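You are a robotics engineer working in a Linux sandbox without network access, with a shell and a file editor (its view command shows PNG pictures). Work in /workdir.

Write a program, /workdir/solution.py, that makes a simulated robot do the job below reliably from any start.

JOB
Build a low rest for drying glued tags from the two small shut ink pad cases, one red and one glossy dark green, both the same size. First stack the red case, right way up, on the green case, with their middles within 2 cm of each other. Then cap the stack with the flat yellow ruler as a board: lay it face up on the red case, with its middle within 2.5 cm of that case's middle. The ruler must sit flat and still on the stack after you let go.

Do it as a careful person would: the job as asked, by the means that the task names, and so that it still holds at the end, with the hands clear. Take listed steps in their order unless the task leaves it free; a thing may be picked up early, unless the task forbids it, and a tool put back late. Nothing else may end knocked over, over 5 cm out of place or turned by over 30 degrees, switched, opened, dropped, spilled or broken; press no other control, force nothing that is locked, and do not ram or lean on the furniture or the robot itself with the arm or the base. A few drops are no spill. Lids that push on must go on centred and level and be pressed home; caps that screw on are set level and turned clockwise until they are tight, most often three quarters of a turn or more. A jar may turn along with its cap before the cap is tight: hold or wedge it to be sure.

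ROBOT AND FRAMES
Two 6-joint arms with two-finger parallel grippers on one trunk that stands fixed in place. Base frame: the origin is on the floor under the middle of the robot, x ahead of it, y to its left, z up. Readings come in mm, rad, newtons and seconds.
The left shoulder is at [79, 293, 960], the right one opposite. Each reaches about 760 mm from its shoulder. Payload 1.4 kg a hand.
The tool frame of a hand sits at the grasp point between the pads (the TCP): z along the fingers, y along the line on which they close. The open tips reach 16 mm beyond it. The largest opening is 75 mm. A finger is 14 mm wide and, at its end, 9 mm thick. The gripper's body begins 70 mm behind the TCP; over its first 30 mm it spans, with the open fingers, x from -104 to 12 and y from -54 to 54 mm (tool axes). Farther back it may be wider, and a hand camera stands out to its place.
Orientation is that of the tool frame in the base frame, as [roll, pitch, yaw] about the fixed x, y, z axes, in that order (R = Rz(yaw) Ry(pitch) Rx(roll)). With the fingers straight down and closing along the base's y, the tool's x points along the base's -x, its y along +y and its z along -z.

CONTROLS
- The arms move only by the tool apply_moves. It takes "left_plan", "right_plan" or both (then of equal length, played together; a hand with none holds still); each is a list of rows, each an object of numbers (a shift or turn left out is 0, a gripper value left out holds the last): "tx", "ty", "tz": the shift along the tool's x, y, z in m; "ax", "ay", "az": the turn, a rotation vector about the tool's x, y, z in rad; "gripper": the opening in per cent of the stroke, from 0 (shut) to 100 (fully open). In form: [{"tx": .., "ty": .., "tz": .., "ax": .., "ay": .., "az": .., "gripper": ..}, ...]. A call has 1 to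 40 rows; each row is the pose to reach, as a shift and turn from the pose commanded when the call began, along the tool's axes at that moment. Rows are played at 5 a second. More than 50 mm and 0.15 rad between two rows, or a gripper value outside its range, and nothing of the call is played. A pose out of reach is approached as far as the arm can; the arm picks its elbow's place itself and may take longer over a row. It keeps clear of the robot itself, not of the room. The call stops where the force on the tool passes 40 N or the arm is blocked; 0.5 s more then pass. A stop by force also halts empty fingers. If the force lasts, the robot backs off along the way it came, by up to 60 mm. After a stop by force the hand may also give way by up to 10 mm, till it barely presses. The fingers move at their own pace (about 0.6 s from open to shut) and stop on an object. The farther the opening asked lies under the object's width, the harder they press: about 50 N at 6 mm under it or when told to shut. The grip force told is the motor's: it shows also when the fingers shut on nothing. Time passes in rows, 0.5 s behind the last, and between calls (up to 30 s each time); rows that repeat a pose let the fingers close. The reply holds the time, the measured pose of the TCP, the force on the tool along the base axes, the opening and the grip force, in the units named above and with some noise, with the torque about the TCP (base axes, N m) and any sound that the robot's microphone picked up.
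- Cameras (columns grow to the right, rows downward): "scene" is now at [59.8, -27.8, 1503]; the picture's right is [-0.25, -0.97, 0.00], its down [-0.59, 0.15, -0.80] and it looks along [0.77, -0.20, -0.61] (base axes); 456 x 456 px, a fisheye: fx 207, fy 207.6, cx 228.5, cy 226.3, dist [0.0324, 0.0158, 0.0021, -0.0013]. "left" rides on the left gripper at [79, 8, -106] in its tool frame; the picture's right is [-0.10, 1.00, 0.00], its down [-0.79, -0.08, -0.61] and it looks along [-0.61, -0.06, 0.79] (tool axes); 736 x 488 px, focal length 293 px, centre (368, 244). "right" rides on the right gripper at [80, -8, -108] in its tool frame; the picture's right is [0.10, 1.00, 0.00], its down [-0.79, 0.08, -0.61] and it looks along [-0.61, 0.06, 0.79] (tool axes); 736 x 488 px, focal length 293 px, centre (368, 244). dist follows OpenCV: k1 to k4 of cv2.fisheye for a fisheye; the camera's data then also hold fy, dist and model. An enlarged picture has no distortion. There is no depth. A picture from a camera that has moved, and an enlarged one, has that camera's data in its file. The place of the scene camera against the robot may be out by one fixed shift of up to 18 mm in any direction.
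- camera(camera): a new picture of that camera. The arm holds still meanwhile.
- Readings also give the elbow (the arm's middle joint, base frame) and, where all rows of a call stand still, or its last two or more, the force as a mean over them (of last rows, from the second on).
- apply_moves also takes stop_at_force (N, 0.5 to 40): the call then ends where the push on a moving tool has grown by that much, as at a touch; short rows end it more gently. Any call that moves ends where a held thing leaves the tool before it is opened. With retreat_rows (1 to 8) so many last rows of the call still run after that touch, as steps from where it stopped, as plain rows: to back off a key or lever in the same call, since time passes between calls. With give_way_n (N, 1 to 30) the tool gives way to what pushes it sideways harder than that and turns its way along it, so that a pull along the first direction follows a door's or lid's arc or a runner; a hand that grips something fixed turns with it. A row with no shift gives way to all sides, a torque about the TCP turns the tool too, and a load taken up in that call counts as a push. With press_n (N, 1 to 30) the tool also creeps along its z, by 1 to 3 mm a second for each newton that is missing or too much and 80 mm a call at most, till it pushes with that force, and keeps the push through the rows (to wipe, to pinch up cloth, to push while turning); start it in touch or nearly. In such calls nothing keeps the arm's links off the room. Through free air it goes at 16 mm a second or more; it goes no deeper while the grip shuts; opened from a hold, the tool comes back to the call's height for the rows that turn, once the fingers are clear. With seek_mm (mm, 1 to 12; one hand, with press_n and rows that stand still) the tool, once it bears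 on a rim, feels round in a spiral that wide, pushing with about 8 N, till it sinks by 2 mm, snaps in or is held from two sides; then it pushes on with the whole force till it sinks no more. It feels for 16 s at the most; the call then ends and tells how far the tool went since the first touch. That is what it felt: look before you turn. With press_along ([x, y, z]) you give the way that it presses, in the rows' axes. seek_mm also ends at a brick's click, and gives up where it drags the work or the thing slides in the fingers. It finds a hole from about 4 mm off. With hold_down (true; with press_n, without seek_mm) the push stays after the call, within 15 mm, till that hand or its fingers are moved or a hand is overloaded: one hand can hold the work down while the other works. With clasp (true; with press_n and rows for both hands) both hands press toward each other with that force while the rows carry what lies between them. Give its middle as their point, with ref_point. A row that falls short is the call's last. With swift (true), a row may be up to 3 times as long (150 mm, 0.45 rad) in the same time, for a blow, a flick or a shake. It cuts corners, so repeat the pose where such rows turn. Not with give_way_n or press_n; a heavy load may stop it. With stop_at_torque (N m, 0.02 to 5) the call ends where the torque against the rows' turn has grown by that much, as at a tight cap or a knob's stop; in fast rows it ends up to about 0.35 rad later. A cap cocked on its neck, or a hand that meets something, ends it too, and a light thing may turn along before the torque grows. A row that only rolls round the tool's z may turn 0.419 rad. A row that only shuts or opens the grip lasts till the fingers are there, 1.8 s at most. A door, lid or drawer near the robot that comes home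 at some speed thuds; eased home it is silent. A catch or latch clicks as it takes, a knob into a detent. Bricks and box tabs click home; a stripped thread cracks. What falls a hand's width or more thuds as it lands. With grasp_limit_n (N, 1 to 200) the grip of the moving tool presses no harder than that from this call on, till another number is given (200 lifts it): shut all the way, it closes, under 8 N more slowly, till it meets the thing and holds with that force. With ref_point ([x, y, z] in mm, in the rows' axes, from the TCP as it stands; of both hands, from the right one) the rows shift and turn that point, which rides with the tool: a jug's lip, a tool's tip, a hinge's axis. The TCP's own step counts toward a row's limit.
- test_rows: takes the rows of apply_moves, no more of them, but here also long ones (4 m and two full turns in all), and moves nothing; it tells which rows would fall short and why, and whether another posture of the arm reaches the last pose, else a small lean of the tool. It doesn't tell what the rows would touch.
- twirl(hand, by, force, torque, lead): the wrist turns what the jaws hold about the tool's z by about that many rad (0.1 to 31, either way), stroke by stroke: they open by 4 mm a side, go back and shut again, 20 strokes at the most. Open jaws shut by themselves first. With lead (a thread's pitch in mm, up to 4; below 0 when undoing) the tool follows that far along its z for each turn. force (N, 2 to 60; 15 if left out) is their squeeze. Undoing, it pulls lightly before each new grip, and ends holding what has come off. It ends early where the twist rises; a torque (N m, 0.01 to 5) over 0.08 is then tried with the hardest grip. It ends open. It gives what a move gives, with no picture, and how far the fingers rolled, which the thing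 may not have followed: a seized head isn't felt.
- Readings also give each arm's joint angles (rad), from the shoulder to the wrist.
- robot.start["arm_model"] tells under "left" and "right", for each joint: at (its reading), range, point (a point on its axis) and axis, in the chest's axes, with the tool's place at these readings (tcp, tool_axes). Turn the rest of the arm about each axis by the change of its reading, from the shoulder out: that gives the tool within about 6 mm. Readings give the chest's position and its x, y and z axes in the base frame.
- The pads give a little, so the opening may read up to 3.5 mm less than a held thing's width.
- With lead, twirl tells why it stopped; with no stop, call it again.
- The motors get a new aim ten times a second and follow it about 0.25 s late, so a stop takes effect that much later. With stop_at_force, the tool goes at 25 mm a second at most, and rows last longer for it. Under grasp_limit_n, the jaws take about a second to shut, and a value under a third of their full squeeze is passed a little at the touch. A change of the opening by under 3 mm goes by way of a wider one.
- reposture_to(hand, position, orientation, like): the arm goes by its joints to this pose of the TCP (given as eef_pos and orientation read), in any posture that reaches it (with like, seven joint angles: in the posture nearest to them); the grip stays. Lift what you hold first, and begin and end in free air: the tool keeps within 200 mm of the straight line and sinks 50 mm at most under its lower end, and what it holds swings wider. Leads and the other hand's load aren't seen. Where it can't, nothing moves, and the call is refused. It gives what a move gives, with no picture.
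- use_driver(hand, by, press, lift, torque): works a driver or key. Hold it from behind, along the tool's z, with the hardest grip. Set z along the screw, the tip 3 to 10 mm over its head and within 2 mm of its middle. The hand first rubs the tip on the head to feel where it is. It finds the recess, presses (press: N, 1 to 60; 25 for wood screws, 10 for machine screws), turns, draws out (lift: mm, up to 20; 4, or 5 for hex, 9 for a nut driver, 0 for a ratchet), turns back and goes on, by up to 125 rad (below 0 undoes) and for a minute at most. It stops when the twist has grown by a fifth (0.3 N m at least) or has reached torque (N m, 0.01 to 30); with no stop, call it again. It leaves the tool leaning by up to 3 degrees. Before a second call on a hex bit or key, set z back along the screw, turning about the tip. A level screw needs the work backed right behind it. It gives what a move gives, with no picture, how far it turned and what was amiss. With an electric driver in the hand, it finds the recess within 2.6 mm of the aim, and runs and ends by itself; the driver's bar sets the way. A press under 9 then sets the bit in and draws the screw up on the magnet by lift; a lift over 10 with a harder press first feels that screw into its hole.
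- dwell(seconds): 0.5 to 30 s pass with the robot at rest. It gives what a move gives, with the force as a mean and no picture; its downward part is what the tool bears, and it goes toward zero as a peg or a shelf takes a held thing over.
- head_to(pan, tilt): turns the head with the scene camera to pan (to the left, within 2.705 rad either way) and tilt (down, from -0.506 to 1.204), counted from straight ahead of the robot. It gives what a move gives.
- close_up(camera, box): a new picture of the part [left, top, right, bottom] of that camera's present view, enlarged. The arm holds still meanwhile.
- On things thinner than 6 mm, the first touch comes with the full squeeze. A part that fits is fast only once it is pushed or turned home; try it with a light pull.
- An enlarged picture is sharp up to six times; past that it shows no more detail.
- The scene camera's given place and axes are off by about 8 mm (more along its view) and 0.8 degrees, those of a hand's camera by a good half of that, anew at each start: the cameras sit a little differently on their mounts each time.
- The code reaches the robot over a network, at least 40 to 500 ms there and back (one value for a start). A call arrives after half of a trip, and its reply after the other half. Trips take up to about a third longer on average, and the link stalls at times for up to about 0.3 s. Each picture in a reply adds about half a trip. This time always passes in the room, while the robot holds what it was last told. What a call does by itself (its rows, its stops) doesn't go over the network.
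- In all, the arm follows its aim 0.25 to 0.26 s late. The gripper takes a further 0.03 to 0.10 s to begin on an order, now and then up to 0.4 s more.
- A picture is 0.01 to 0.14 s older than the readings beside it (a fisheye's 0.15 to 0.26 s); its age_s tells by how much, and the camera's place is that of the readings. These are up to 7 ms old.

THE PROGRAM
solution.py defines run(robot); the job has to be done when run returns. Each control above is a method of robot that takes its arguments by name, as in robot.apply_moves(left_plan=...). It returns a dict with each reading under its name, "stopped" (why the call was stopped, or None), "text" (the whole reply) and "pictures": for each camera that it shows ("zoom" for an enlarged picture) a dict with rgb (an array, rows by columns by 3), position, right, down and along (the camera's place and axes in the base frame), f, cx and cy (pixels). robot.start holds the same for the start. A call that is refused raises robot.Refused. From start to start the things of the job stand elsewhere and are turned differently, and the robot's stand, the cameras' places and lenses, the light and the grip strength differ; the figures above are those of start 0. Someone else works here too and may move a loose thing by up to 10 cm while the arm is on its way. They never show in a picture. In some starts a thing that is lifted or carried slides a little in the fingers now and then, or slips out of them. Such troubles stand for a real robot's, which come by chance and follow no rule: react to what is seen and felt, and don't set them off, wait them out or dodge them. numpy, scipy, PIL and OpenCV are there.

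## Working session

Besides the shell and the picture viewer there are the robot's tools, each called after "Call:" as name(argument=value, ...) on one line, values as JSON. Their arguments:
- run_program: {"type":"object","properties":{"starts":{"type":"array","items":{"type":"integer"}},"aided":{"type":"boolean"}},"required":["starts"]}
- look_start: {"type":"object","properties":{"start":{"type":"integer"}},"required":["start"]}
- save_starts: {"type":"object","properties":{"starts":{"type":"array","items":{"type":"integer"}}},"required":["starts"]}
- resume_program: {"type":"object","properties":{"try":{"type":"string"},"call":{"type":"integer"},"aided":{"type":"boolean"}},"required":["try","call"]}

Start 0 reads:
time_s: 0.0
left_eef_pos: [358.5, 165.8, 933.3]
left_orientation: [3.14, 0.005, 3.138]
left_contact_force: [-0.6, 0.5, 0.3]
left_torque: [-0.02, 0.01, -0.01]
left_gripper_width: 74.7
left_gripper_force: 0.0
left_joint angles: [0.375, 0.375, 0.0, 1.562, 1.199, 1.574, 0.372]
left_elbow: [166.7, 255.8, 1205.6]
right_eef_pos: [342.7, -194.3, 955.0]
right_orientation: [3.136, -0.002, -3.142]
right_contact_force: [-0.2, -0.2, 0.1]
right_torque: [0.01, 0.01, -0.01]
right_gripper_width: 75.0
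right_gripper_force: 0.1
right_joint angles: [0.311, 0.276, 0.0, 1.609, 1.257, 1.566, 0.311]
right_elbow: [148.3, -272.6, 1215.8]
chest position: [0.0, 0.0, 959.8]
chest axes: [[1.0, 0.0, 0.0], [0.0, 1.0, 0.0], [0.0, 0.0, 1.0]]
head pan, tilt: [-0.257, 0.651]
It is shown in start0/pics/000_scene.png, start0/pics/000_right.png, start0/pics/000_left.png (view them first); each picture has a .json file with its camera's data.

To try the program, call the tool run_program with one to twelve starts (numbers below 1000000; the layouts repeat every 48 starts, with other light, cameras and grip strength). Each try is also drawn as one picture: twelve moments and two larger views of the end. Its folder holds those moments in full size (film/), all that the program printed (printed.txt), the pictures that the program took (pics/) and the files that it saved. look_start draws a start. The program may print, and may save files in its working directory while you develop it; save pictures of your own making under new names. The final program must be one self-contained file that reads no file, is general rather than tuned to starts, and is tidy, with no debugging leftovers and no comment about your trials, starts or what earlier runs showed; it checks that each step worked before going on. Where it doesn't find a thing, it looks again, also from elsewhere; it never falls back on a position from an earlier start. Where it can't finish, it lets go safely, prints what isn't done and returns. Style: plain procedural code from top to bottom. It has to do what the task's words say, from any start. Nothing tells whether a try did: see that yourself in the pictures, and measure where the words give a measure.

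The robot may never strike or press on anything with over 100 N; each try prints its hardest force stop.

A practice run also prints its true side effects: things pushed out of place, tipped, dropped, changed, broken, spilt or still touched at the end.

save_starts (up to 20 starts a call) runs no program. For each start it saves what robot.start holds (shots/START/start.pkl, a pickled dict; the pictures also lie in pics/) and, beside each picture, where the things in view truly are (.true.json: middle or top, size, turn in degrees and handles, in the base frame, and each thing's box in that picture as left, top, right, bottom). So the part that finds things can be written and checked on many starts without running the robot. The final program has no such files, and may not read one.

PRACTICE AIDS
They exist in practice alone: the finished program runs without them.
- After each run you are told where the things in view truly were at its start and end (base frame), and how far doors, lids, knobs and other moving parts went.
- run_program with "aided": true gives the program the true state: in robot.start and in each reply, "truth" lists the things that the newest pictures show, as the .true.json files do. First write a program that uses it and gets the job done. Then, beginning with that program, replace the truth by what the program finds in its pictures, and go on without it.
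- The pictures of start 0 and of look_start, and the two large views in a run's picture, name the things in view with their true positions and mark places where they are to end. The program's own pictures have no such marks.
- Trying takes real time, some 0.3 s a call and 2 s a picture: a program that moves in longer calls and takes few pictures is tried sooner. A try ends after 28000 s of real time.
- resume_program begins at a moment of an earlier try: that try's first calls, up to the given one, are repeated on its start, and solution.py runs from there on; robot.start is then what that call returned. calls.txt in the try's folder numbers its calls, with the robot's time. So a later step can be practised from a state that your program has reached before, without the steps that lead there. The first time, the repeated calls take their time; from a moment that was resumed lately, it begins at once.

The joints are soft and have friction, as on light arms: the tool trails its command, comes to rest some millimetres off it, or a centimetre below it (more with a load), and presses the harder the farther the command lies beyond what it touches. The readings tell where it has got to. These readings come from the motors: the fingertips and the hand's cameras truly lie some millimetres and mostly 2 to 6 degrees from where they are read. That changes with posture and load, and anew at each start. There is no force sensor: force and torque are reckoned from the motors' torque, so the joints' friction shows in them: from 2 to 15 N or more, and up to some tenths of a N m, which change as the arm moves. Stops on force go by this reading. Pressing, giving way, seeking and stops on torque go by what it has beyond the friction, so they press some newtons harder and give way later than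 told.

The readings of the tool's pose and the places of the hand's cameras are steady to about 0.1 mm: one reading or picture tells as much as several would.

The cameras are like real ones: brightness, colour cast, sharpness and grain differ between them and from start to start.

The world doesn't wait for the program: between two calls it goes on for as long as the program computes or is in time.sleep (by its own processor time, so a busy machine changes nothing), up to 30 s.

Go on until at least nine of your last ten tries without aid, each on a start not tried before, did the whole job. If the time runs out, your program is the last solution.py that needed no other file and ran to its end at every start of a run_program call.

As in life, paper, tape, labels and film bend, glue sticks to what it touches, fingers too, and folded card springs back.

```bash
cd /workdir; ls -laR . | head -50; cat start0/pics/*.json; nproc; python3 -c "import cv2, numpy, scipy; print(cv2.__version__, numpy.__version__, scipy.__version__)"
```

```text
.:
total 16
drwxr-xr-x  4 agent agent 4096 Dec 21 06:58 .
drwxr-xr-x 22 root  root  4096 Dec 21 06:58 ..
drwxr-xr-x  2 agent agent 4096 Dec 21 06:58 pics
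drwxr-xr-x  3 agent agent 4096 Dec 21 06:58 start0

./pics:
total 8
drwxr-xr-x 2 agent agent 4096 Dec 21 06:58 .
drwxr-xr-x 4 agent agent 4096 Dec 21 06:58 ..

./start0:
total 12
drwxr-xr-x 3 agent agent 4096 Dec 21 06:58 .
drwxr-xr-x 4 agent agent 4096 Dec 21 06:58 ..
drwxr-xr-x 2 agent agent 4096 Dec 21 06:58 pics

./start0/pics:
total 1220
drwxr-xr-x 2 agent agent   4096 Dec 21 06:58 .
drwxr-xr-x 3 agent agent   4096 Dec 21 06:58 ..
-rw-r--r-- 1 agent agent    195 Jan  1  1970 000_left.json
-rw-r--r-- 1 agent agent 487963 Jan  1  1970 000_left.png
-rw-r--r-- 1 agent agent    197 Jan  1  1970 000_right.json
-rw-r--r-- 1 agent agent 453370 Jan  1  1970 000_right.png
-rw-r--r-- 1 agent agent    271 Jan  1  1970 000_scene.json
-rw-r--r-- 1 agent agent 278557 Jan  1  1970 000_scene.png
{"position": [280.7, 173.3, 1040.3], "right": [0.1007, 0.9949, 0.0028], "down": [0.7833, -0.081, 0.6164], "along": [0.6134, -0.0599, -0.7874], "f": 292.7, "cx": 368.0, "cy": 244.0, "age_s": 0.03}{"position": [264.1, -202.8, 1062.2], "right": [-0.0985, 0.9951, 0.0063], "down": [0.7879, 0.0741, 0.6113], "along": [0.6078, 0.0653, -0.7914], "f": 292.7, "cx": 368.0, "cy": 244.0, "age_s": 0.015}{"position": [59.8, -27.8, 1503.0], "right": [-0.2539, -0.9672, 0.0], "down": [-0.5866, 0.154, -0.7951], "along": [0.7691, -0.2019, -0.6065], "f": 207.0, "cx": 228.5, "cy": 226.3, "fy": 207.6, "dist": [0.0324, 0.0158, 0.0021, -0.0013], "model": "fisheye", "age_s": 0.192}2
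4.12.0 2.3.5 1.16.1
```

View /workdir/start0/pics/000_scene.png

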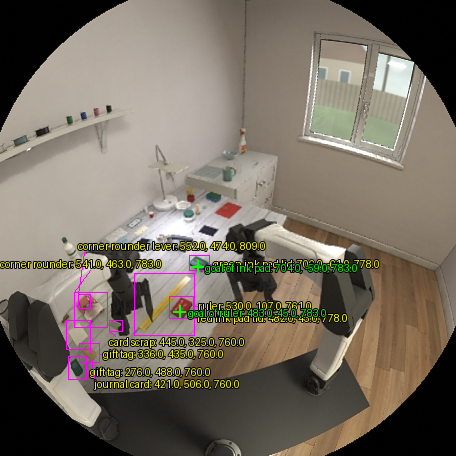

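View /workdir/start0/pics/000_right.png

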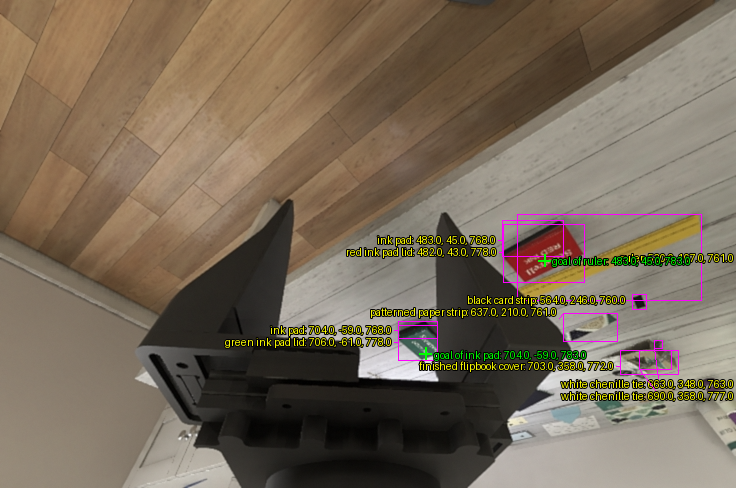

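View /workdir/start0/pics/000_left.png

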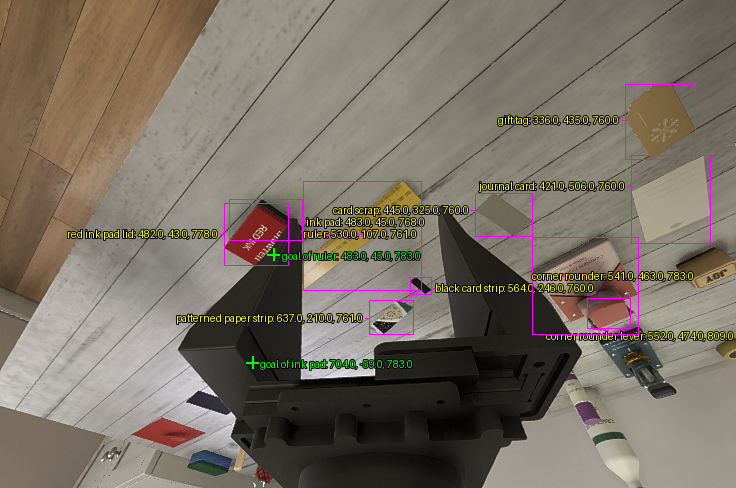

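Call:
save_starts(starts=[0,1,2,3,4,5,6,7,8,9,10,11,12,13,14,15,16,17,18,19])

```text
shots/0: start.pkl, pics/000_scene.true.json, pics/000_right.true.json, pics/000_left.true.json
shots/1: start.pkl, pics/000_scene.true.json, pics/000_right.true.json, pics/000_left.true.json
shots/2: start.pkl, pics/000_scene.true.json, pics/000_right.true.json, pics/000_left.true.json
shots/3: start.pkl, pics/000_scene.true.json, pics/000_right.true.json, pics/000_left.true.json
shots/4: start.pkl, pics/000_scene.true.json, pics/000_right.true.json, pics/000_left.true.json
shots/5: start.pkl, pics/000_scene.true.json, pics/000_right.true.json, pics/000_left.true.json
shots/6: start.pkl, pics/000_scene.true.json, pics/000_right.true.json, pics/000_left.true.json
shots/7: start.pkl, pics/000_scene.true.json, pics/000_right.true.json, pics/000_left.true.json
shots/8: start.pkl, pics/000_scene.true.json, pics/000_right.true.json, pics/000_left.true.json
shots/9: start.pkl, pics/000_scene.true.json, pics/000_right.true.json, pics/000_left.true.json
shots/10: start.pkl, pics/000_scene.true.json, pics/000_right.true.json, pics/000_left.true.json
shots/11: start.pkl, pics/000_scene.true.json, pics/000_right.true.json, pics/000_left.true.json
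shots/12: start.pkl, pics/000_scene.true.json, pics/000_right.true.json, pics/000_left.true.json
shots/13: start.pkl, pics/000_scene.true.json, pics/000_right.true.json, pics/000_left.true.json
shots/14: start.pkl, pics/000_scene.true.json, pics/000_right.true.json, pics/000_left.true.json
shots/15: start.pkl, pics/000_scene.true.json, pics/000_right.true.json, pics/000_left.true.json
shots/16: start.pkl, pics/000_scene.true.json, pics/000_right.true.json, pics/000_left.true.json
shots/17: start.pkl, pics/000_scene.true.json, pics/000_right.true.json, pics/000_left.true.json
shots/18: start.pkl, pics/000_scene.true.json, pics/000_right.true.json, pics/000_left.true.json
shots/19: start.pkl, pics/000_scene.true.json, pics/000_right.true.json, pics/000_left.true.json
```

```bash
cd /workdir; ls shots/0 shots/0/pics; python3 -c "
import json,pickle
d=json.load(open('shots/0/pics/000_scene.true.json'))
print(json.dumps(d)[:6000])
s=pickle.load(open('shots/0/start.pkl','rb'))
for k,v in s.items():
    if k=='pictures':
        for c,p in v.items(): print(c,{a:(b if a!='rgb' else b.shape) for a,b in p.items()})
    else: print(k,repr(v))
"
```

```text
shots/0:
pics
start.pkl

shots/0/pics:
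000_left.json
000_left.png
000_left.true.json
000_right.json
000_right.png
000_right.true.json
000_scene.json
000_scene.png
000_scene.true.json
{"time_s": 0.0, "things": [{"name": "ink pad", "centre": [483.0, 45.0, 768.0], "size": [78.0, 56.0, 16.0], "yaw": -40.0, "tilt": 0, "foot_top_z": [760.0, 776.0]}, {"name": "ink pad", "centre": [704.0, -59.0, 768.0], "size": [78.0, 56.0, 16.0], "yaw": 44.0, "tilt": 0, "foot_top_z": [760.0, 776.0]}, {"name": "ruler", "centre": [530.0, 107.0, 761.0], "size": [312.0, 34.0, 3.0], "yaw": 136.0, "tilt": 0, "foot_top_z": [760.0, 763.0], "box": [134, 273, 194, 335]}, {"name": "red ink pad lid", "centre": [482.0, 43.0, 778.0], "handles": [[465.0, 23.0, 777.0]], "moves": "turns", "axis": [-0.76, 0.65, 0.0], "pivot": [502.0, 67.0, 774.0], "now": -0.0, "shut_open": [0.0, 150.0], "box": [169, 296, 193, 318]}, {"name": "card scrap", "centre": [445.0, 325.0, 760.0], "size": [27.0, 66.0, 0.0], "yaw": -31.0, "tilt": 0, "foot_top_z": [760.0, 760.0], "box": [109, 320, 122, 331]}, {"name": "black card strip", "centre": [564.0, 246.0, 760.0], "corners": [[581.0, 255.0, 760.0], [572.0, 263.0, 760.0], [548.0, 237.0, 760.0], [556.0, 229.0, 760.0]], "top_z": 761.0}, {"name": "gift tag", "centre": [336.0, 435.0, 760.0], "size": [70.0, 38.0, 0.0], "yaw": 53.0, "tilt": 0, "foot_top_z": [760.0, 760.0], "box": [79, 343, 99, 362]}, {"name": "patterned paper strip", "centre": [637.0, 210.0, 761.0], "corners": [[679.0, 203.0, 760.0], [610.0, 242.0, 760.0], [595.0, 216.0, 760.0], [664.0, 177.0, 760.0]], "top_z": 762.0}, {"name": "gift tag", "centre": [276.0, 488.0, 760.0], "size": [70.0, 38.0, 0.0], "yaw": 40.0, "tilt": 0, "foot_top_z": [760.0, 760.0], "box": [68, 356, 86, 379]}, {"name": "corner rounder lever", "centre": [552.0, 474.0, 809.0], "handles": [[533.0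, 455.0, 821.0]], "moves": "turns", "axis": [0.71, -0.71, 0.0], "pivot": [576.0, 498.0, 800.0], "now": -0.0, "shut_open": [0.0, 16.0], "box": [78, 294, 90, 308]}, {"name": "journal card", "centre": [421.0, 506.0, 760.0], "size": [64.0, 89.0, 0.0], "yaw": -49.0, "tilt": 0, "foot_top_z": [760.0, 760.0], "box": [66, 320, 90, 349]}, {"name": "corner rounder", "centre": [541.0, 463.0, 783.0], "size": [92.0, 120.0, 46.0], "yaw": -45.0, "tilt": 0, "foot_top_z": [760.0, 806.0], "box": [74, 292, 107, 327]}, {"name": "white chenille tie", "centre": [663.0, 348.0, 763.0], "corners": [[673.0, 348.0, 763.0], [654.0, 347.0, 763.0], [654.0, 347.0, 763.0], [673.0, 348.0, 763.0]], "top_z": 763.0}, {"name": "white chenille tie", "centre": [690.0, 358.0, 777.0], "corners": [[720.0, 354.0, 773.0], [660.0, 357.0, 776.0], [660.0, 357.0, 776.0], [720.0, 354.0, 773.0]], "top_z": 780.0}, {"name": "green ink pad lid", "centre": [706.0, -61.0, 778.0], "handles": [[724.0, -80.0, 777.0]], "moves": "turns", "axis": [-0.73, -0.69, 0.0], "pivot": [684.0, -38.0, 774.0], "now": -0.0, "shut_open": [0.0, 150.0], "box": [189, 255, 209, 270]}, {"name": "finished flipbook cover", "centre": [703.0, 358.0, 772.0], "moves": "turns", "axis": [-0.49, -0.87, 0.0], "pivot": [683.0, 369.0, 777.0], "now": -0.0, "shut_open": [0.0, 160.0]}]}
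stopped None
text 'time_s: 0.0\nleft_eef_pos: [358.5, 165.8, 933.3]\nleft_orientation: [3.14, 0.005, 3.138]\nleft_contact_force: [-0.6, 0.5, 0.3]\nleft_torque: [-0.02, 0.01, -0.01]\nleft_gripper_width: 74.7\nleft_gripper_force: 0.0\nleft_joint angles: [0.375, 0.375, 0.0, 1.562, 1.199, 1.574, 0.372]\nleft_elbow: [166.7, 255.8, 1205.6]\nright_eef_pos: [342.7, -194.3, 955.0]\nright_orientation: [3.136, -0.002, -3.142]\nright_contact_force: [-0.2, -0.2, 0.1]\nright_torque: [0.01, 0.01, -0.01]\nright_gripper_width: 75.0\nright_gripper_force: 0.1\nright_joint angles: [0.311, 0.276, 0.0, 1.609, 1.257, 1.566, 0.311]\nright_elbow: [148.3, -272.6, 1215.8]\nchest position: [0.0, 0.0, 959.8]\nchest axes: [[1.0, 0.0, 0.0], [0.0, 1.0, 0.0], [0.0, 0.0, 1.0]]\nhead pan, tilt: [-0.257, 0.651]'
time_s 0.0
left_eef_pos [358.5, 165.8, 933.3]
left_orientation [3.14, 0.005, 3.138]
left_contact_force [-0.6, 0.5, 0.3]
left_torque [-0.02, 0.01, -0.01]
left_gripper_width 74.7
left_gripper_force 0.0
left_joint angles [0.375, 0.375, 0.0, 1.562, 1.199, 1.574, 0.372]
left_elbow [166.7, 255.8, 1205.6]
right_eef_pos [342.7, -194.3, 955.0]
right_orientation [3.136, -0.002, -3.142]
right_contact_force [-0.2, -0.2, 0.1]
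right_torque [0.01, 0.01, -0.01]
right_gripper_width 75.0
right_gripper_force 0.1
right_joint angles [0.311, 0.276, 0.0, 1.609, 1.257, 1.566, 0.311]
right_elbow [148.3, -272.6, 1215.8]
chest position [0.0, 0.0, 959.8]
chest axes [[1.0, 0.0, 0.0], [0.0, 1.0, 0.0], [0.0, 0.0, 1.0]]
head pan, tilt [-0.257, 0.651]
scene {'position': array([  59.8,  -27.8, 1503. ]), 'right': array([-0.2539, -0.9672,  0.    ]), 'down': array([-0.5866,  0.154 , -0.7951]), 'along': array([ 0.7691, -0.2019, -0.6065]), 'f': 207.0, 'cx': 228.5, 'cy': 226.3, 'fy': 207.6, 'dist': array([ 0.0324,  0.0158,  0.0021, -0.0013]), 'model': 'fisheye', 'age_s': 0.192, 'rgb': (456, 456, 3)}
right {'position': array([ 264.1, -202.8, 1062.2]), 'right': array([-0.0985,  0.9951,  0.0063]), 'down': array([0.7879, 0.0741, 0.6113]), 'along': array([ 0.6078,  0.0653, -0.7914]), 'f': 292.7, 'cx': 368.0, 'cy': 244.0, 'age_s': 0.015, 'rgb': (488, 736, 3)}
left {'position': array([ 280.7,  173.3, 1040.3]), 'right': array([0.1007, 0.9949, 0.0028]), 'down': array([ 0.7833, -0.081 ,  0.6164]), 'along': array([ 0.6134, -0.0599, -0.7874]), 'f': 292.7, 'cx': 368.0, 'cy': 244.0, 'age_s': 0.03, 'rgb': (488, 736, 3)}
arm_model {'left': {'at': [0.37542, 0.37455, 0.0, 1.56294, 1.19956, 1.57429, 0.37141], 'range': [[-2.58309, 3.01942], [-1.53589, 2.05949], [0.0, 0.0], [0.03491, 3.05433], [-1.53589, 1.53589], [0.03491, 3.10669], [-2.05949, 2.05949]], 'point': [[60.0, 300.0, -40.9], [78.6, 292.6, 0.0], [78.6, 292.6, 0.0], [168.5, 257.2, 245.7], [401.3, 165.4, 213.9], [438.3, 150.9, 140.0], [401.8, 165.4, 104.6]], 'axis': [[0.0, 0.0, -1.0], [0.3667, 0.9303, 0.0], [0.0, 0.0, 0.0], [0.3667, 0.9303, 0.0], [0.3667, 0.9303, 0.0], [0.9303, -0.3667, 0.0045], [-0.0054, -0.0015, 1.0]], 'slides': [False, False, False, False, False, False, False],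 'tcp': [358.5, 165.8, -26.7], 'tool_axes': [[-1.0, 0.004, -0.0054], [0.004, 1.0, 0.0015], [0.0054, 0.0015, -1.0]]}, 'right': {'at': [0.31032, 0.27559, 0.0, 1.60989, 1.25611, 1.56504, 0.31015], 'range': [[-2.58309, 3.01942], [-1.53589, 2.05949], [0.0, 0.0], [0.03491, 3.05433], [-1.53589, 1.53589], [0.03491, 3.10669], [-2.05949, 2.05949]], 'point': [[60.0, -300.0, -40.9], [79.0, -293.9, 0.0], [79.0, -293.9, 0.0], [147.4, -271.9, 254.0], [387.0, -195.1, 235.3], [424.6, -183.1, 161.3], [386.9, -194.9, 126.0]], 'axis': [[0.0, 0.0, 1.0], [-0.3054, 0.9522, 0.0], [0.0, 0.0, 0.0], [-0.3054, 0.9522, 0.0], [-0.3054, 0.9522, 0.0], [-0.9522, -0.3054, -0.0001], [-0.0017, 0.0055, -1.0]], 'slides': [False, False, False, False, False, False, False], 'tcp': [342.7, -194.2, -5.0], 'tool_axes': [[-1.0, -0.0003, 0.0017], [-0.0003, 1.0, 0.0055], [-0.0017, 0.0055, -1.0]]}}
```

Call:
save_starts(starts=[20,21,22,23,24,25,26,27,28,29,30,31])

```text
shots/20: start.pkl, pics/000_scene.true.json, pics/000_right.true.json, pics/000_left.true.json
shots/21: start.pkl, pics/000_scene.true.json, pics/000_right.true.json, pics/000_left.true.json
shots/22: start.pkl, pics/000_scene.true.json, pics/000_right.true.json, pics/000_left.true.json
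shots/23: start.pkl, pics/000_scene.true.json, pics/000_right.true.json, pics/000_left.true.json
shots/24: start.pkl, pics/000_scene.true.json, pics/000_right.true.json, pics/000_left.true.json
shots/25: start.pkl, pics/000_scene.true.json, pics/000_right.true.json, pics/000_left.true.json
shots/26: start.pkl, pics/000_scene.true.json, pics/000_right.true.json, pics/000_left.true.json
shots/27: start.pkl, pics/000_scene.true.json, pics/000_right.true.json, pics/000_left.true.json
shots/28: start.pkl, pics/000_scene.true.json, pics/000_right.true.json, pics/000_left.true.json
shots/29: start.pkl, pics/000_scene.true.json, pics/000_right.true.json, pics/000_left.true.json
shots/30: start.pkl, pics/000_scene.true.json, pics/000_right.true.json, pics/000_left.true.json
shots/31: start.pkl, pics/000_scene.true.json, pics/000_right.true.json, pics/000_left.true.json
```

```bash
cd /workdir; cat > summ.py <<'E'
import json,pickle,glob,sys
import numpy as np
for s in range(32):
    st=pickle.load(open(f'shots/{s}/start.pkl','rb'))
    th={}
    names=set()
    for c in ['scene','left','right']:
        d=json.load(open(f'shots/{s}/pics/000_{c}.true.json'))
        for t in d['things']:
            key=(t['name'],tuple(t['centre']))
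            th.setdefault(key,t)
            names.add(t['name'])
    out=[]
    for (n,c),t in th.items():
        if n in('ink pad','ruler'): out.append(f"{n} {c} {t['size']} y{t['yaw']}")
        if 'ink pad lid' in n: out.append(f"{n[:3]} {c}")
    print(s,st['head pan, tilt'],st['left_eef_pos'],st['right_eef_pos'],st['chest position']); print('   ',' | '.join(out))
    print('      ',sorted(names-{'ink pad','ruler','red ink pad lid','green ink pad lid'}))
E
python3 summ.py
python3 -c "
from PIL import Image
for k in range(4):
    W=Image.new('RGB',(456*4,456*2))
    for i in range(8):
        W.paste(Image.open(f'shots/{k*8+i}/pics/000_scene.png'),(456*(i%4),456*(i//4)))
    W.save(f'pics/m{k}.png')
"
```

```text
0 [-0.257, 0.651] [358.5, 165.8, 933.3] [342.7, -194.3, 955.0] [0.0, 0.0, 959.8]
    ink pad (483.0, 45.0, 768.0) [78.0, 56.0, 16.0] y-40.0 | ink pad (704.0, -59.0, 768.0) [78.0, 56.0, 16.0] y44.0 | ruler (530.0, 107.0, 761.0) [312.0, 34.0, 3.0] y136.0 | red (482.0, 43.0, 778.0) | gre (706.0, -61.0, 778.0)
       ['black card strip', 'card scrap', 'corner rounder', 'corner rounder lever', 'finished flipbook cover', 'gift tag', 'journal card', 'patterned paper strip', 'white chenille tie']
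1 [0.527, 0.86] [302.6, 141.6, 987.5] [357.6, -163.4, 932.9] [-0.1, 0.2, 959.9]
    ink pad (441.0, -57.0, 768.0) [78.0, 56.0, 16.0] y-96.0 | ink pad (580.0, -112.0, 768.0) [78.0, 56.0, 16.0] y173.0 | ruler (503.0, 141.0, 761.0) [312.0, 34.0, 3.0] y-54.0 | red (439.0, -56.0, 778.0) | gre (580.0, -110.0, 778.0)
       ['black card strip', 'card scrap', 'gift tag', 'journal card', 'patterned paper strip']
2 [0.384, 1.201] [299.6, 149.1, 977.2] [305.8, -132.8, 1002.6] [-0.2, 0.0, 960.0]
    ink pad (486.0, 15.0, 768.0) [78.0, 56.0, 16.0] y61.0 | ink pad (535.0, -89.0, 768.0) [78.0, 56.0, 16.0] y-162.0 | ruler (340.0, 103.0, 761.0) [312.0, 34.0, 3.0] y65.0 | red (488.0, 14.0, 778.0) | gre (534.0, -87.0, 778.0)
       ['black card strip', 'card scrap', 'corner rounder', 'corner rounder lever', 'finished flipbook', 'finished flipbook cover', 'gift tag', 'journal card', 'patterned paper strip', 'white chenille tie']
3 [0.415, 1.065] [323.3, 225.6, 981.9] [264.8, -62.0, 965.6] [0.1, -0.0, 960.0]
    ink pad (532.0, 43.0, 768.0) [78.0, 56.0, 16.0] y-100.0 | ink pad (679.0, -49.0, 768.0) [78.0, 56.0, 16.0] y-104.0 | ruler (378.0, 271.0, 761.0) [312.0, 34.0, 3.0] y-52.0 | red (530.0, 44.0, 778.0)
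       ['black card strip', 'card scrap', 'corner rounder', 'corner rounder lever', 'gift tag', 'journal card', 'patterned paper strip', 'white chenille tie']
4 [0.604, 0.929] [312.2, 117.5, 972.7] [337.7, -509.5, 953.3] [0.0, -0.2, 960.0]
    ink pad (598.0, -129.0, 768.0) [78.0, 56.0, 16.0] y-126.0 | ink pad (689.0, 5.0, 768.0) [78.0, 56.0, 16.0] y-28.0 | ruler (462.0, 217.0, 761.0) [312.0, 34.0, 3.0] y-139.0 | red (596.0, -128.0, 778.0) | gre (688.0, 3.0, 778.0)
       ['card scrap', 'gift tag', 'patterned paper strip']
5 [0.609, 1.127] [294.7, 160.7, 1010.3] [304.6, -132.6, 995.7] [-0.1, 0.1, 960.1]
    ink pad (594.0, 48.0, 768.0) [78.0, 56.0, 16.0] y-174.0 | ink pad (553.0, -127.0, 768.0) [78.0, 56.0, 16.0] y108.0 | ruler (458.0, 102.0, 761.0) [312.0, 34.0, 3.0] y61.0 | gre (555.0, -126.0, 778.0) | red (594.0, 50.0, 778.0)
       ['black card strip', 'card scrap', 'gift tag', 'patterned paper strip']
6 [0.312, 1.133] [266.6, 55.2, 996.7] [238.9, -490.5, 967.8] [-0.1, -0.1, 960.0]
    ink pad (519.0, -175.0, 768.0) [78.0, 56.0, 16.0] y124.0 | ink pad (620.0, -112.0, 768.0) [78.0, 56.0, 16.0] y91.0 | ruler (422.0, 71.0, 761.0) [312.0, 34.0, 3.0] y54.0 | red (521.0, -174.0, 778.0)
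       ['card scrap', 'gift tag', 'patterned paper strip']
7 [0.227, 0.744] [290.7, 163.3, 987.2] [315.1, -106.6, 978.0] [0.1, -0.0, 960.1]
    ink pad (390.0, 61.0, 768.0) [78.0, 56.0, 16.0] y-13.0 | ink pad (619.0, -11.0, 768.0) [78.0, 56.0, 16.0] y94.0 | ruler (491.0, 157.0, 761.0) [312.0, 34.0, 3.0] y132.0 | red (390.0, 59.0, 778.0) | gre (621.0, -10.0, 778.0)
       ['black card strip', 'card scrap', 'gift tag', 'patterned paper strip']
8 [0.061, 1.152] [321.4, 98.7, 933.5] [290.5, -162.5, 1010.6] [-0.0, -0.0, 960.0]
    ink pad (498.0, -153.0, 768.0) [78.0, 56.0, 16.0] y143.0 | ink pad (730.0, -188.0, 768.0) [78.0, 56.0, 16.0] y-149.0 | ruler (529.0, 82.0, 761.0) [312.0, 34.0, 3.0] y132.0 | red (499.0, -151.0, 778.0)
       ['black card strip', 'card scrap', 'gift tag', 'journal card', 'patterned paper strip']
9 [0.122, 0.951] [250.9, 105.5, 1016.7] [318.5, -95.8, 956.6] [-0.0, 0.1, 959.9]
    ink pad (467.0, 11.0, 768.0) [78.0, 56.0, 16.0] y-134.0 | ink pad (693.0, -88.0, 768.0) [78.0, 56.0, 16.0] y18.0 | ruler (563.0, 167.0, 761.0) [312.0, 34.0, 3.0] y-60.0 | red (465.0, 13.0, 778.0) | gre (694.0, -90.0, 778.0)
       ['card scrap']
10 [0.494, 1.014] [263.2, 75.7, 1013.3] [298.0, -150.8, 997.8] [0.2, -0.1, 960.1]
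    ink pad (512.0, -6.0, 768.0) [78.0, 56.0, 16.0] y82.0 | ink pad (671.0, -173.0, 768.0) [78.0, 56.0, 16.0] y46.0 | ruler (346.0, 110.0, 761.0) [312.0, 34.0, 3.0] y11.0 | red (514.0, -6.0, 778.0) | gre (673.0, -175.0, 778.0)
       ['black card strip', 'card scrap']
11 [0.609, 1.136] [303.5, 142.5, 1013.9] [364.0, -152.4, 932.9] [-0.2, -0.0, 959.9]
    ink pad (422.0, -22.0, 768.0) [78.0, 56.0, 16.0] y87.0 | ink pad (652.0, -115.0, 768.0) [78.0, 56.0, 16.0] y137.0 | ruler (363.0, 187.0, 761.0) [312.0, 34.0, 3.0] y-87.0 | red (424.0, -22.0, 778.0) | gre (653.0, -113.0, 778.0)
       ['black card strip', 'card scrap', 'gift tag', 'patterned paper strip']
12 [-0.244, 0.752] [368.8, 145.1, 933.3] [358.2, -163.8, 932.5] [-0.0, -0.1, 959.9]
    ink pad (496.0, -15.0, 768.0) [78.0, 56.0, 16.0] y-109.0 | ink pad (659.0, -119.0, 768.0) [78.0, 56.0, 16.0] y56.0 | ruler (480.0, 90.0, 761.0) [312.0, 34.0, 3.0] y37.0 | red (494.0, -14.0, 778.0) | gre (661.0, -120.0, 778.0)
       ['black card strip', 'card scrap', 'patterned paper strip', 'white chenille tie']
13 [-0.522, 0.902] [260.2, 82.8, 1012.0] [321.8, -229.0, 1012.4] [-0.0, -0.2, 959.9]
    ink pad (457.0, 16.0, 768.0) [78.0, 56.0, 16.0] y-48.0 | ink pad (689.0, -168.0, 768.0) [78.0, 56.0, 16.0] y16.0 | ruler (549.0, -54.0, 761.0) [312.0, 34.0, 3.0] y-149.0 | red (455.0, 14.0, 778.0) | gre (689.0, -170.0, 778.0)
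       ['black card strip', 'card scrap', 'gift tag', 'patterned paper strip']
14 [0.606, 0.873] [369.5, 139.7, 933.2] [260.3, -468.0, 959.6] [-0.1, -0.1, 960.2]
    ink pad (552.0, -110.0, 768.0) [78.0, 56.0, 16.0] y-140.0 | ink pad (700.0, -69.0, 768.0) [78.0, 56.0, 16.0] y101.0 | ruler (441.0, 150.0, 761.0) [312.0, 34.0, 3.0] y120.0 | red (550.0, -109.0, 778.0) | gre (702.0, -69.0, 778.0)
       ['card scrap', 'corner rounder lever', 'gift tag', 'patterned paper strip']
15 [-0.267, 1.148] [328.6, 217.3, 976.2] [318.2, -96.3, 972.6] [0.1, 0.1, 960.0]
    ink pad (583.0, -20.0, 768.0) [78.0, 56.0, 16.0] y40.0 | ink pad (671.0, 43.0, 768.0) [78.0, 56.0, 16.0] y179.0 | ruler (383.0, 203.0, 761.0) [312.0, 34.0, 3.0] y128.0 | red (584.0, -21.0, 778.0) | gre (671.0, 45.0, 778.0)
       ['black card strip', 'card scrap', 'corner rounder', 'corner rounder lever', 'gift tag', 'journal card', 'patterned paper strip', 'white chenille tie']
16 [-0.271, 0.995] [371.5, 132.6, 932.9] [282.1, -178.7, 998.9] [0.1, 0.2, 960.0]
    ink pad (555.0, -77.0, 768.0) [78.0, 56.0, 16.0] y25.0 | ink pad (759.0, -141.0, 768.0) [78.0, 56.0, 16.0] y-128.0 | ruler (382.0, 105.0, 761.0) [312.0, 34.0, 3.0] y-127.0 | red (556.0, -79.0, 778.0)
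       ['black card strip', 'card scrap', 'corner rounder', 'corner rounder lever', 'finished flipbook', 'finished flipbook cover', 'finished flipbook flap', 'gift tag', 'patterned paper strip', 'white chenille tie']
17 [0.29, 0.719] [299.5, 149.6, 1012.7] [303.0, -139.2, 985.6] [0.1, -0.0, 959.8]
    ink pad (496.0, 1.0, 768.0) [78.0, 56.0, 16.0] y81.0 | ink pad (602.0, -66.0, 768.0) [78.0, 56.0, 16.0] y67.0 | ruler (532.0, 137.0, 761.0) [312.0, 34.0, 3.0] y131.0 | red (498.0, 0.0, 778.0) | gre (604.0, -67.0, 778.0)
       ['black card strip', 'card scrap', 'gift tag']
18 [-0.017, 1.201] [314.7, 107.2, 981.3] [336.8, -206.6, 977.0] [0.1, 0.1, 959.9]
    ink pad (397.0, -86.0, 768.0) [78.0, 56.0, 16.0] y138.0 | ink pad (532.0, -148.0, 768.0) [78.0, 56.0, 16.0] y50.0 | ruler (351.0, 110.0, 761.0) [312.0, 34.0, 3.0] y-145.0 | red (398.0, -84.0, 778.0) | gre (533.0, -150.0, 778.0)
       ['black card strip', 'card scrap', 'corner rounder', 'corner rounder lever', 'gift tag', 'patterned paper strip', 'white chenille tie']
19 [-0.115, 0.829] [342.5, 196.5, 932.4] [323.3, -69.0, 932.2] [0.0, 0.1, 960.1]
    ink pad (302.0, 36.0, 768.0) [78.0, 56.0, 16.0] y-117.0 | ink pad (591.0, -25.0, 768.0) [78.0, 56.0, 16.0] y-151.0 | ruler (368.0, 177.0, 761.0) [312.0, 34.0, 3.0] y-62.0 | red (300.0, 37.0, 778.0) | gre (590.0, -24.0, 778.0)
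       ['black card strip', 'card scrap', 'corner rounder', 'corner rounder lever', 'finished flipbook', 'finished flipbook cover', 'finished flipbook flap', 'gift tag', 'patterned paper strip', 'white chenille tie']
20 [0.29, 1.052] [311.7, 115.5, 972.9] [293.7, -157.7, 1019.4] [-0.1, 0.1, 960.0]
    ink pad (382.0, -31.0, 768.0) [78.0, 56.0, 16.0] y179.0 | ink pad (629.0, -177.0, 768.0) [78.0, 56.0, 16.0] y-9.0 | ruler (471.0, 106.0, 761.0) [312.0, 34.0, 3.0] y122.0 | red (382.0, -29.0, 778.0) | gre (629.0, -179.0, 778.0)
       ['black card strip', 'card scrap', 'corner rounder', 'corner rounder lever', 'gift tag', 'journal card', 'patterned paper strip', 'white chenille tie']
21 [0.038, 1.155] [291.3, 165.2, 986.7] [305.1, -133.6, 1008.3] [0.1, -0.1, 960.0]
    ink pad (611.0, 57.0, 768.0) [78.0, 56.0, 16.0] y-67.0 | ink pad (709.0, -119.0, 768.0) [78.0, 56.0, 16.0] y155.0 | ruler (498.0, 154.0, 761.0) [312.0, 34.0, 3.0] y-139.0 | red (609.0, 56.0, 778.0)
       ['black card strip', 'card scrap', 'gift tag', 'patterned paper strip']
22 [-0.272, 0.949] [305.6, 136.4, 989.7] [249.5, -477.7, 992.0] [0.0, -0.0, 960.1]
    ink pad (499.0, -113.0, 768.0) [78.0, 56.0, 16.0] y170.0 | ruler (363.0, 166.0, 761.0) [312.0, 34.0, 3.0] y-154.0 | red (500.0, -111.0, 778.0)
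       ['card scrap', 'gift tag', 'patterned paper strip']
23 [-0.014, 1.201] [360.6, 163.4, 933.3] [358.1, -162.3, 932.6] [-0.0, 0.2, 960.0]
    ink pad (476.0, 1.0, 768.0) [78.0, 56.0, 16.0] y144.0 | ink pad (655.0, -138.0, 768.0) [78.0, 56.0, 16.0] y74.0 | ruler (424.0, 132.0, 761.0) [312.0, 34.0, 3.0] y62.0 | red (477.0, 2.0, 778.0) | gre (657.0, -138.0, 778.0)
       ['black card strip', 'card scrap', 'corner rounder', 'corner rounder lever', 'gift tag', 'journal card', 'patterned paper strip', 'white chenille tie']
24 [-0.202, 1.201] [305.3, 137.2, 976.1] [344.6, -499.9, 932.1] [0.1, 0.0, 960.1]
    ink pad (548.0, -33.0, 768.0) [78.0, 56.0, 16.0] y11.0 | ink pad (670.0, 49.0, 768.0) [78.0, 56.0, 16.0] y-62.0 | ruler (412.0, 125.0, 761.0) [312.0, 34.0, 3.0] y59.0 | red (548.0, -35.0, 778.0) | gre (668.0, 48.0, 778.0)
       ['card scrap', 'gift tag']
25 [0.243, 1.152] [367.3, 145.1, 933.5] [305.3, -133.0, 1000.0] [-0.2, 0.0, 959.9]
    ink pad (479.0, -49.0, 768.0) [78.0, 56.0, 16.0] y24.0 | ink pad (721.0, -111.0, 768.0) [78.0, 56.0, 16.0] y-53.0 | ruler (512.0, 118.0, 761.0) [312.0, 34.0, 3.0] y-21.0 | red (480.0, -50.0, 778.0)
       ['black card strip', 'card scrap', 'corner rounder', 'corner rounder lever', 'finished flipbook', 'finished flipbook cover', 'finished flipbook flap', 'gift tag', 'journal card', 'patterned paper strip', 'white chenille tie']
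26 [0.572, 1.021] [360.5, 163.9, 933.5] [306.5, -128.6, 966.0] [-0.1, 0.0, 960.1]
    ink pad (431.0, 25.0, 768.0) [78.0, 56.0, 16.0] y-117.0 | ink pad (651.0, -114.0, 768.0) [78.0, 56.0, 16.0] y100.0 | ruler (421.0, 134.0, 761.0) [312.0, 34.0, 3.0] y48.0 | red (429.0, 26.0, 778.0) | gre (653.0, -113.0, 778.0)
       ['black card strip', 'card scrap', 'corner rounder', 'corner rounder lever', 'gift tag', 'journal card', 'patterned paper strip', 'white chenille tie']
27 [0.579, 0.965] [344.1, 195.4, 975.0] [365.8, -147.1, 933.1] [0.1, -0.0, 959.9]
    ink pad (453.0, 52.0, 768.0) [78.0, 56.0, 16.0] y-2.0 | ink pad (587.0, -105.0, 768.0) [78.0, 56.0, 16.0] y20.0 | ruler (383.0, 131.0, 761.0) [312.0, 34.0, 3.0] y-131.0 | red (453.0, 50.0, 778.0) | gre (588.0, -107.0, 778.0)
       ['black card strip', 'card scrap', 'corner rounder', 'corner rounder lever', 'finished flipbook', 'finished flipbook cover', 'gift tag', 'journal card', 'patterned paper strip', 'white chenille tie']
28 [0.417, 0.838] [259.7, 81.6, 1007.0] [305.3, -135.4, 1016.0] [-0.1, 0.0, 960.1]
    ink pad (427.0, -73.0, 768.0) [78.0, 56.0, 16.0] y-74.0 | ink pad (650.0, -87.0, 768.0) [78.0, 56.0, 16.0] y65.0 | ruler (353.0, 142.0, 761.0) [312.0, 34.0, 3.0] y171.0 | red (425.0, -74.0, 778.0) | gre (652.0, -88.0, 778.0)
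       ['black card strip', 'card scrap', 'gift tag', 'patterned paper strip']
29 [0.361, 1.201] [319.4, 101.6, 969.6] [365.8, -141.9, 932.9] [-0.0, 0.0, 959.8]
    ink pad (657.0, 47.0, 768.0) [78.0, 56.0, 16.0] y166.0 | ink pad (641.0, -163.0, 768.0) [78.0, 56.0, 16.0] y-150.0 | ruler (503.0, 88.0, 761.0) [312.0, 34.0, 3.0] y-115.0 | gre (640.0, -162.0, 778.0) | red (657.0, 49.0, 778.0)
       ['black card strip', 'card scrap', 'gift tag', 'patterned paper strip']
30 [0.447, 1.201] [258.5, 468.9, 989.6] [308.2, -123.9, 985.1] [-0.0, 0.1, 959.9]
    ink pad (474.0, 117.0, 768.0) [78.0, 56.0, 16.0] y7.0 | ink pad (741.0, -83.0, 768.0) [78.0, 56.0, 16.0] y-107.0 | ruler (523.0, 170.0, 761.0) [312.0, 34.0, 3.0] y-45.0 | red (475.0, 115.0, 778.0)
       ['black card strip', 'card scrap', 'corner rounder', 'corner rounder lever', 'gift tag', 'journal card', 'rubber stamp']
31 [-0.375, 0.956] [303.7, 140.6, 1010.6] [254.2, -472.2, 967.6] [-0.0, 0.2, 960.0]
    ink pad (435.0, -105.0, 768.0) [78.0, 56.0, 16.0] y-144.0 | ruler (342.0, 147.0, 761.0) [312.0, 34.0, 3.0] y63.0 | red (434.0, -104.0, 778.0)
       ['black card strip', 'card scrap', 'corner rounder', 'corner rounder lever', 'gift tag', 'journal card', 'patterned paper strip']
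```

View /workdir/pics/m0.png

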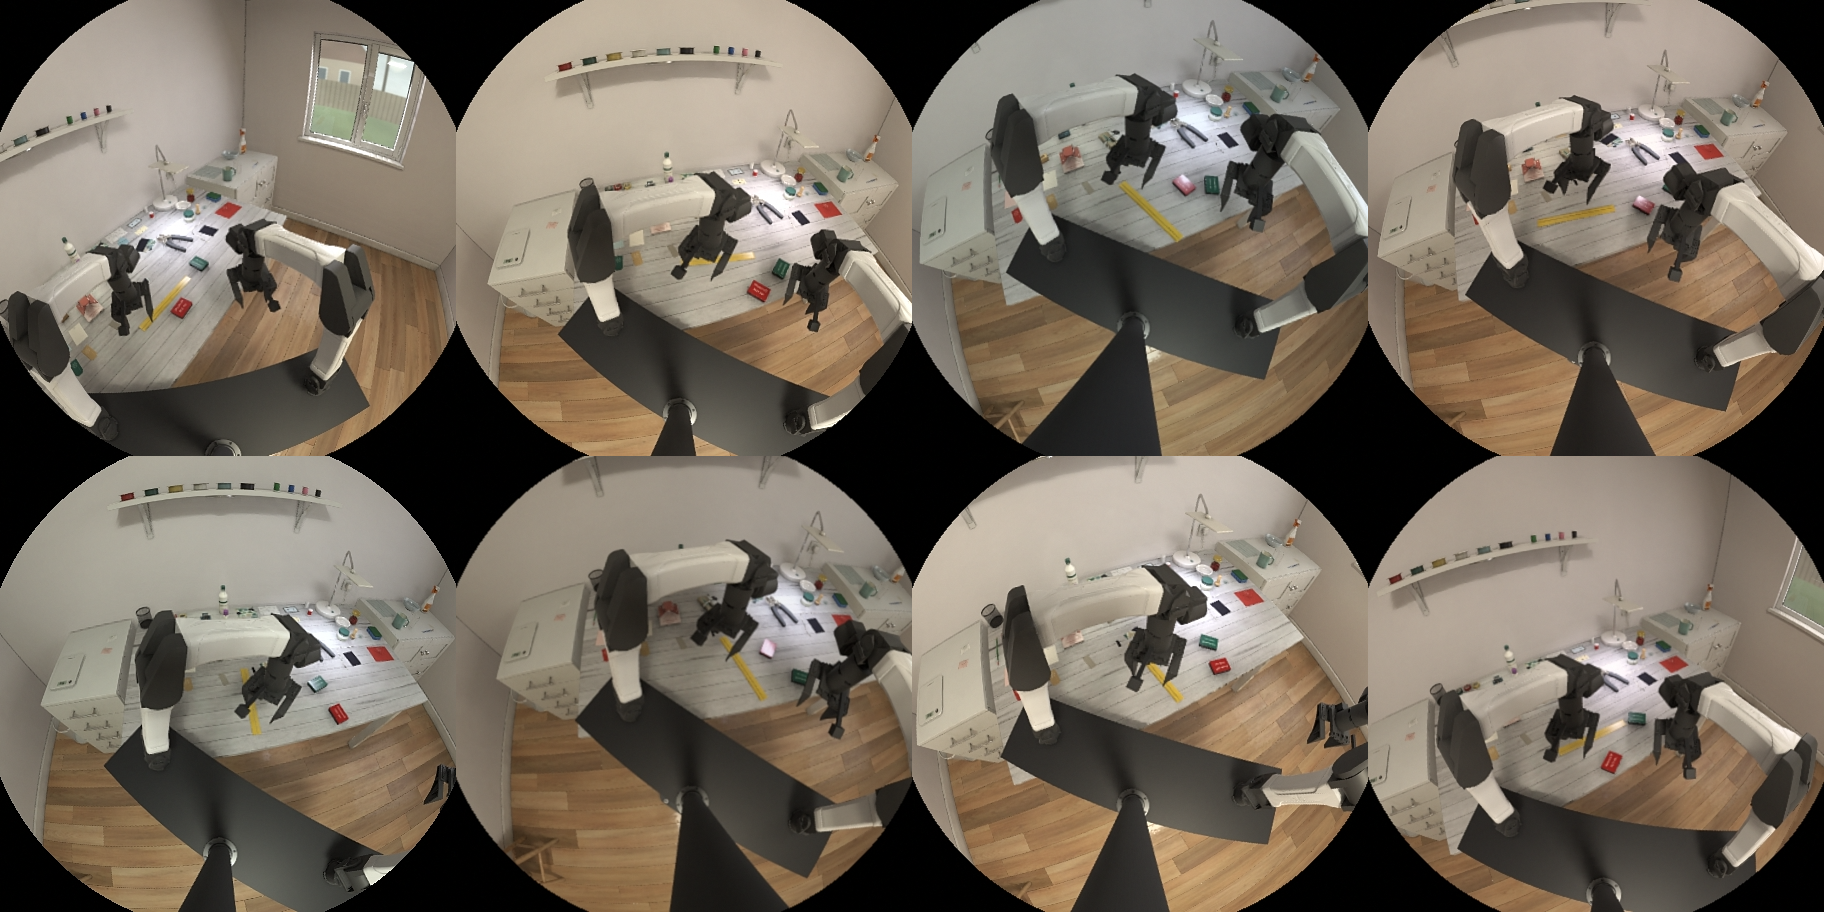

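```bash
cd /workdir; python3 -c "
from PIL import Image
for k in range(2):
    W=Image.new('RGB',(736*2,488*3))
    for i,s in enumerate([[2,5,7],[19,23,29]][k]):
        W.paste(Image.open(f'shots/{s}/pics/000_left.png'),(0,488*i))
        W.paste(Image.open(f'shots/{s}/pics/000_right.png'),(736,488*i))
    W.save(f'pics/h{k}.png')
"
```

```text
(no output)
```

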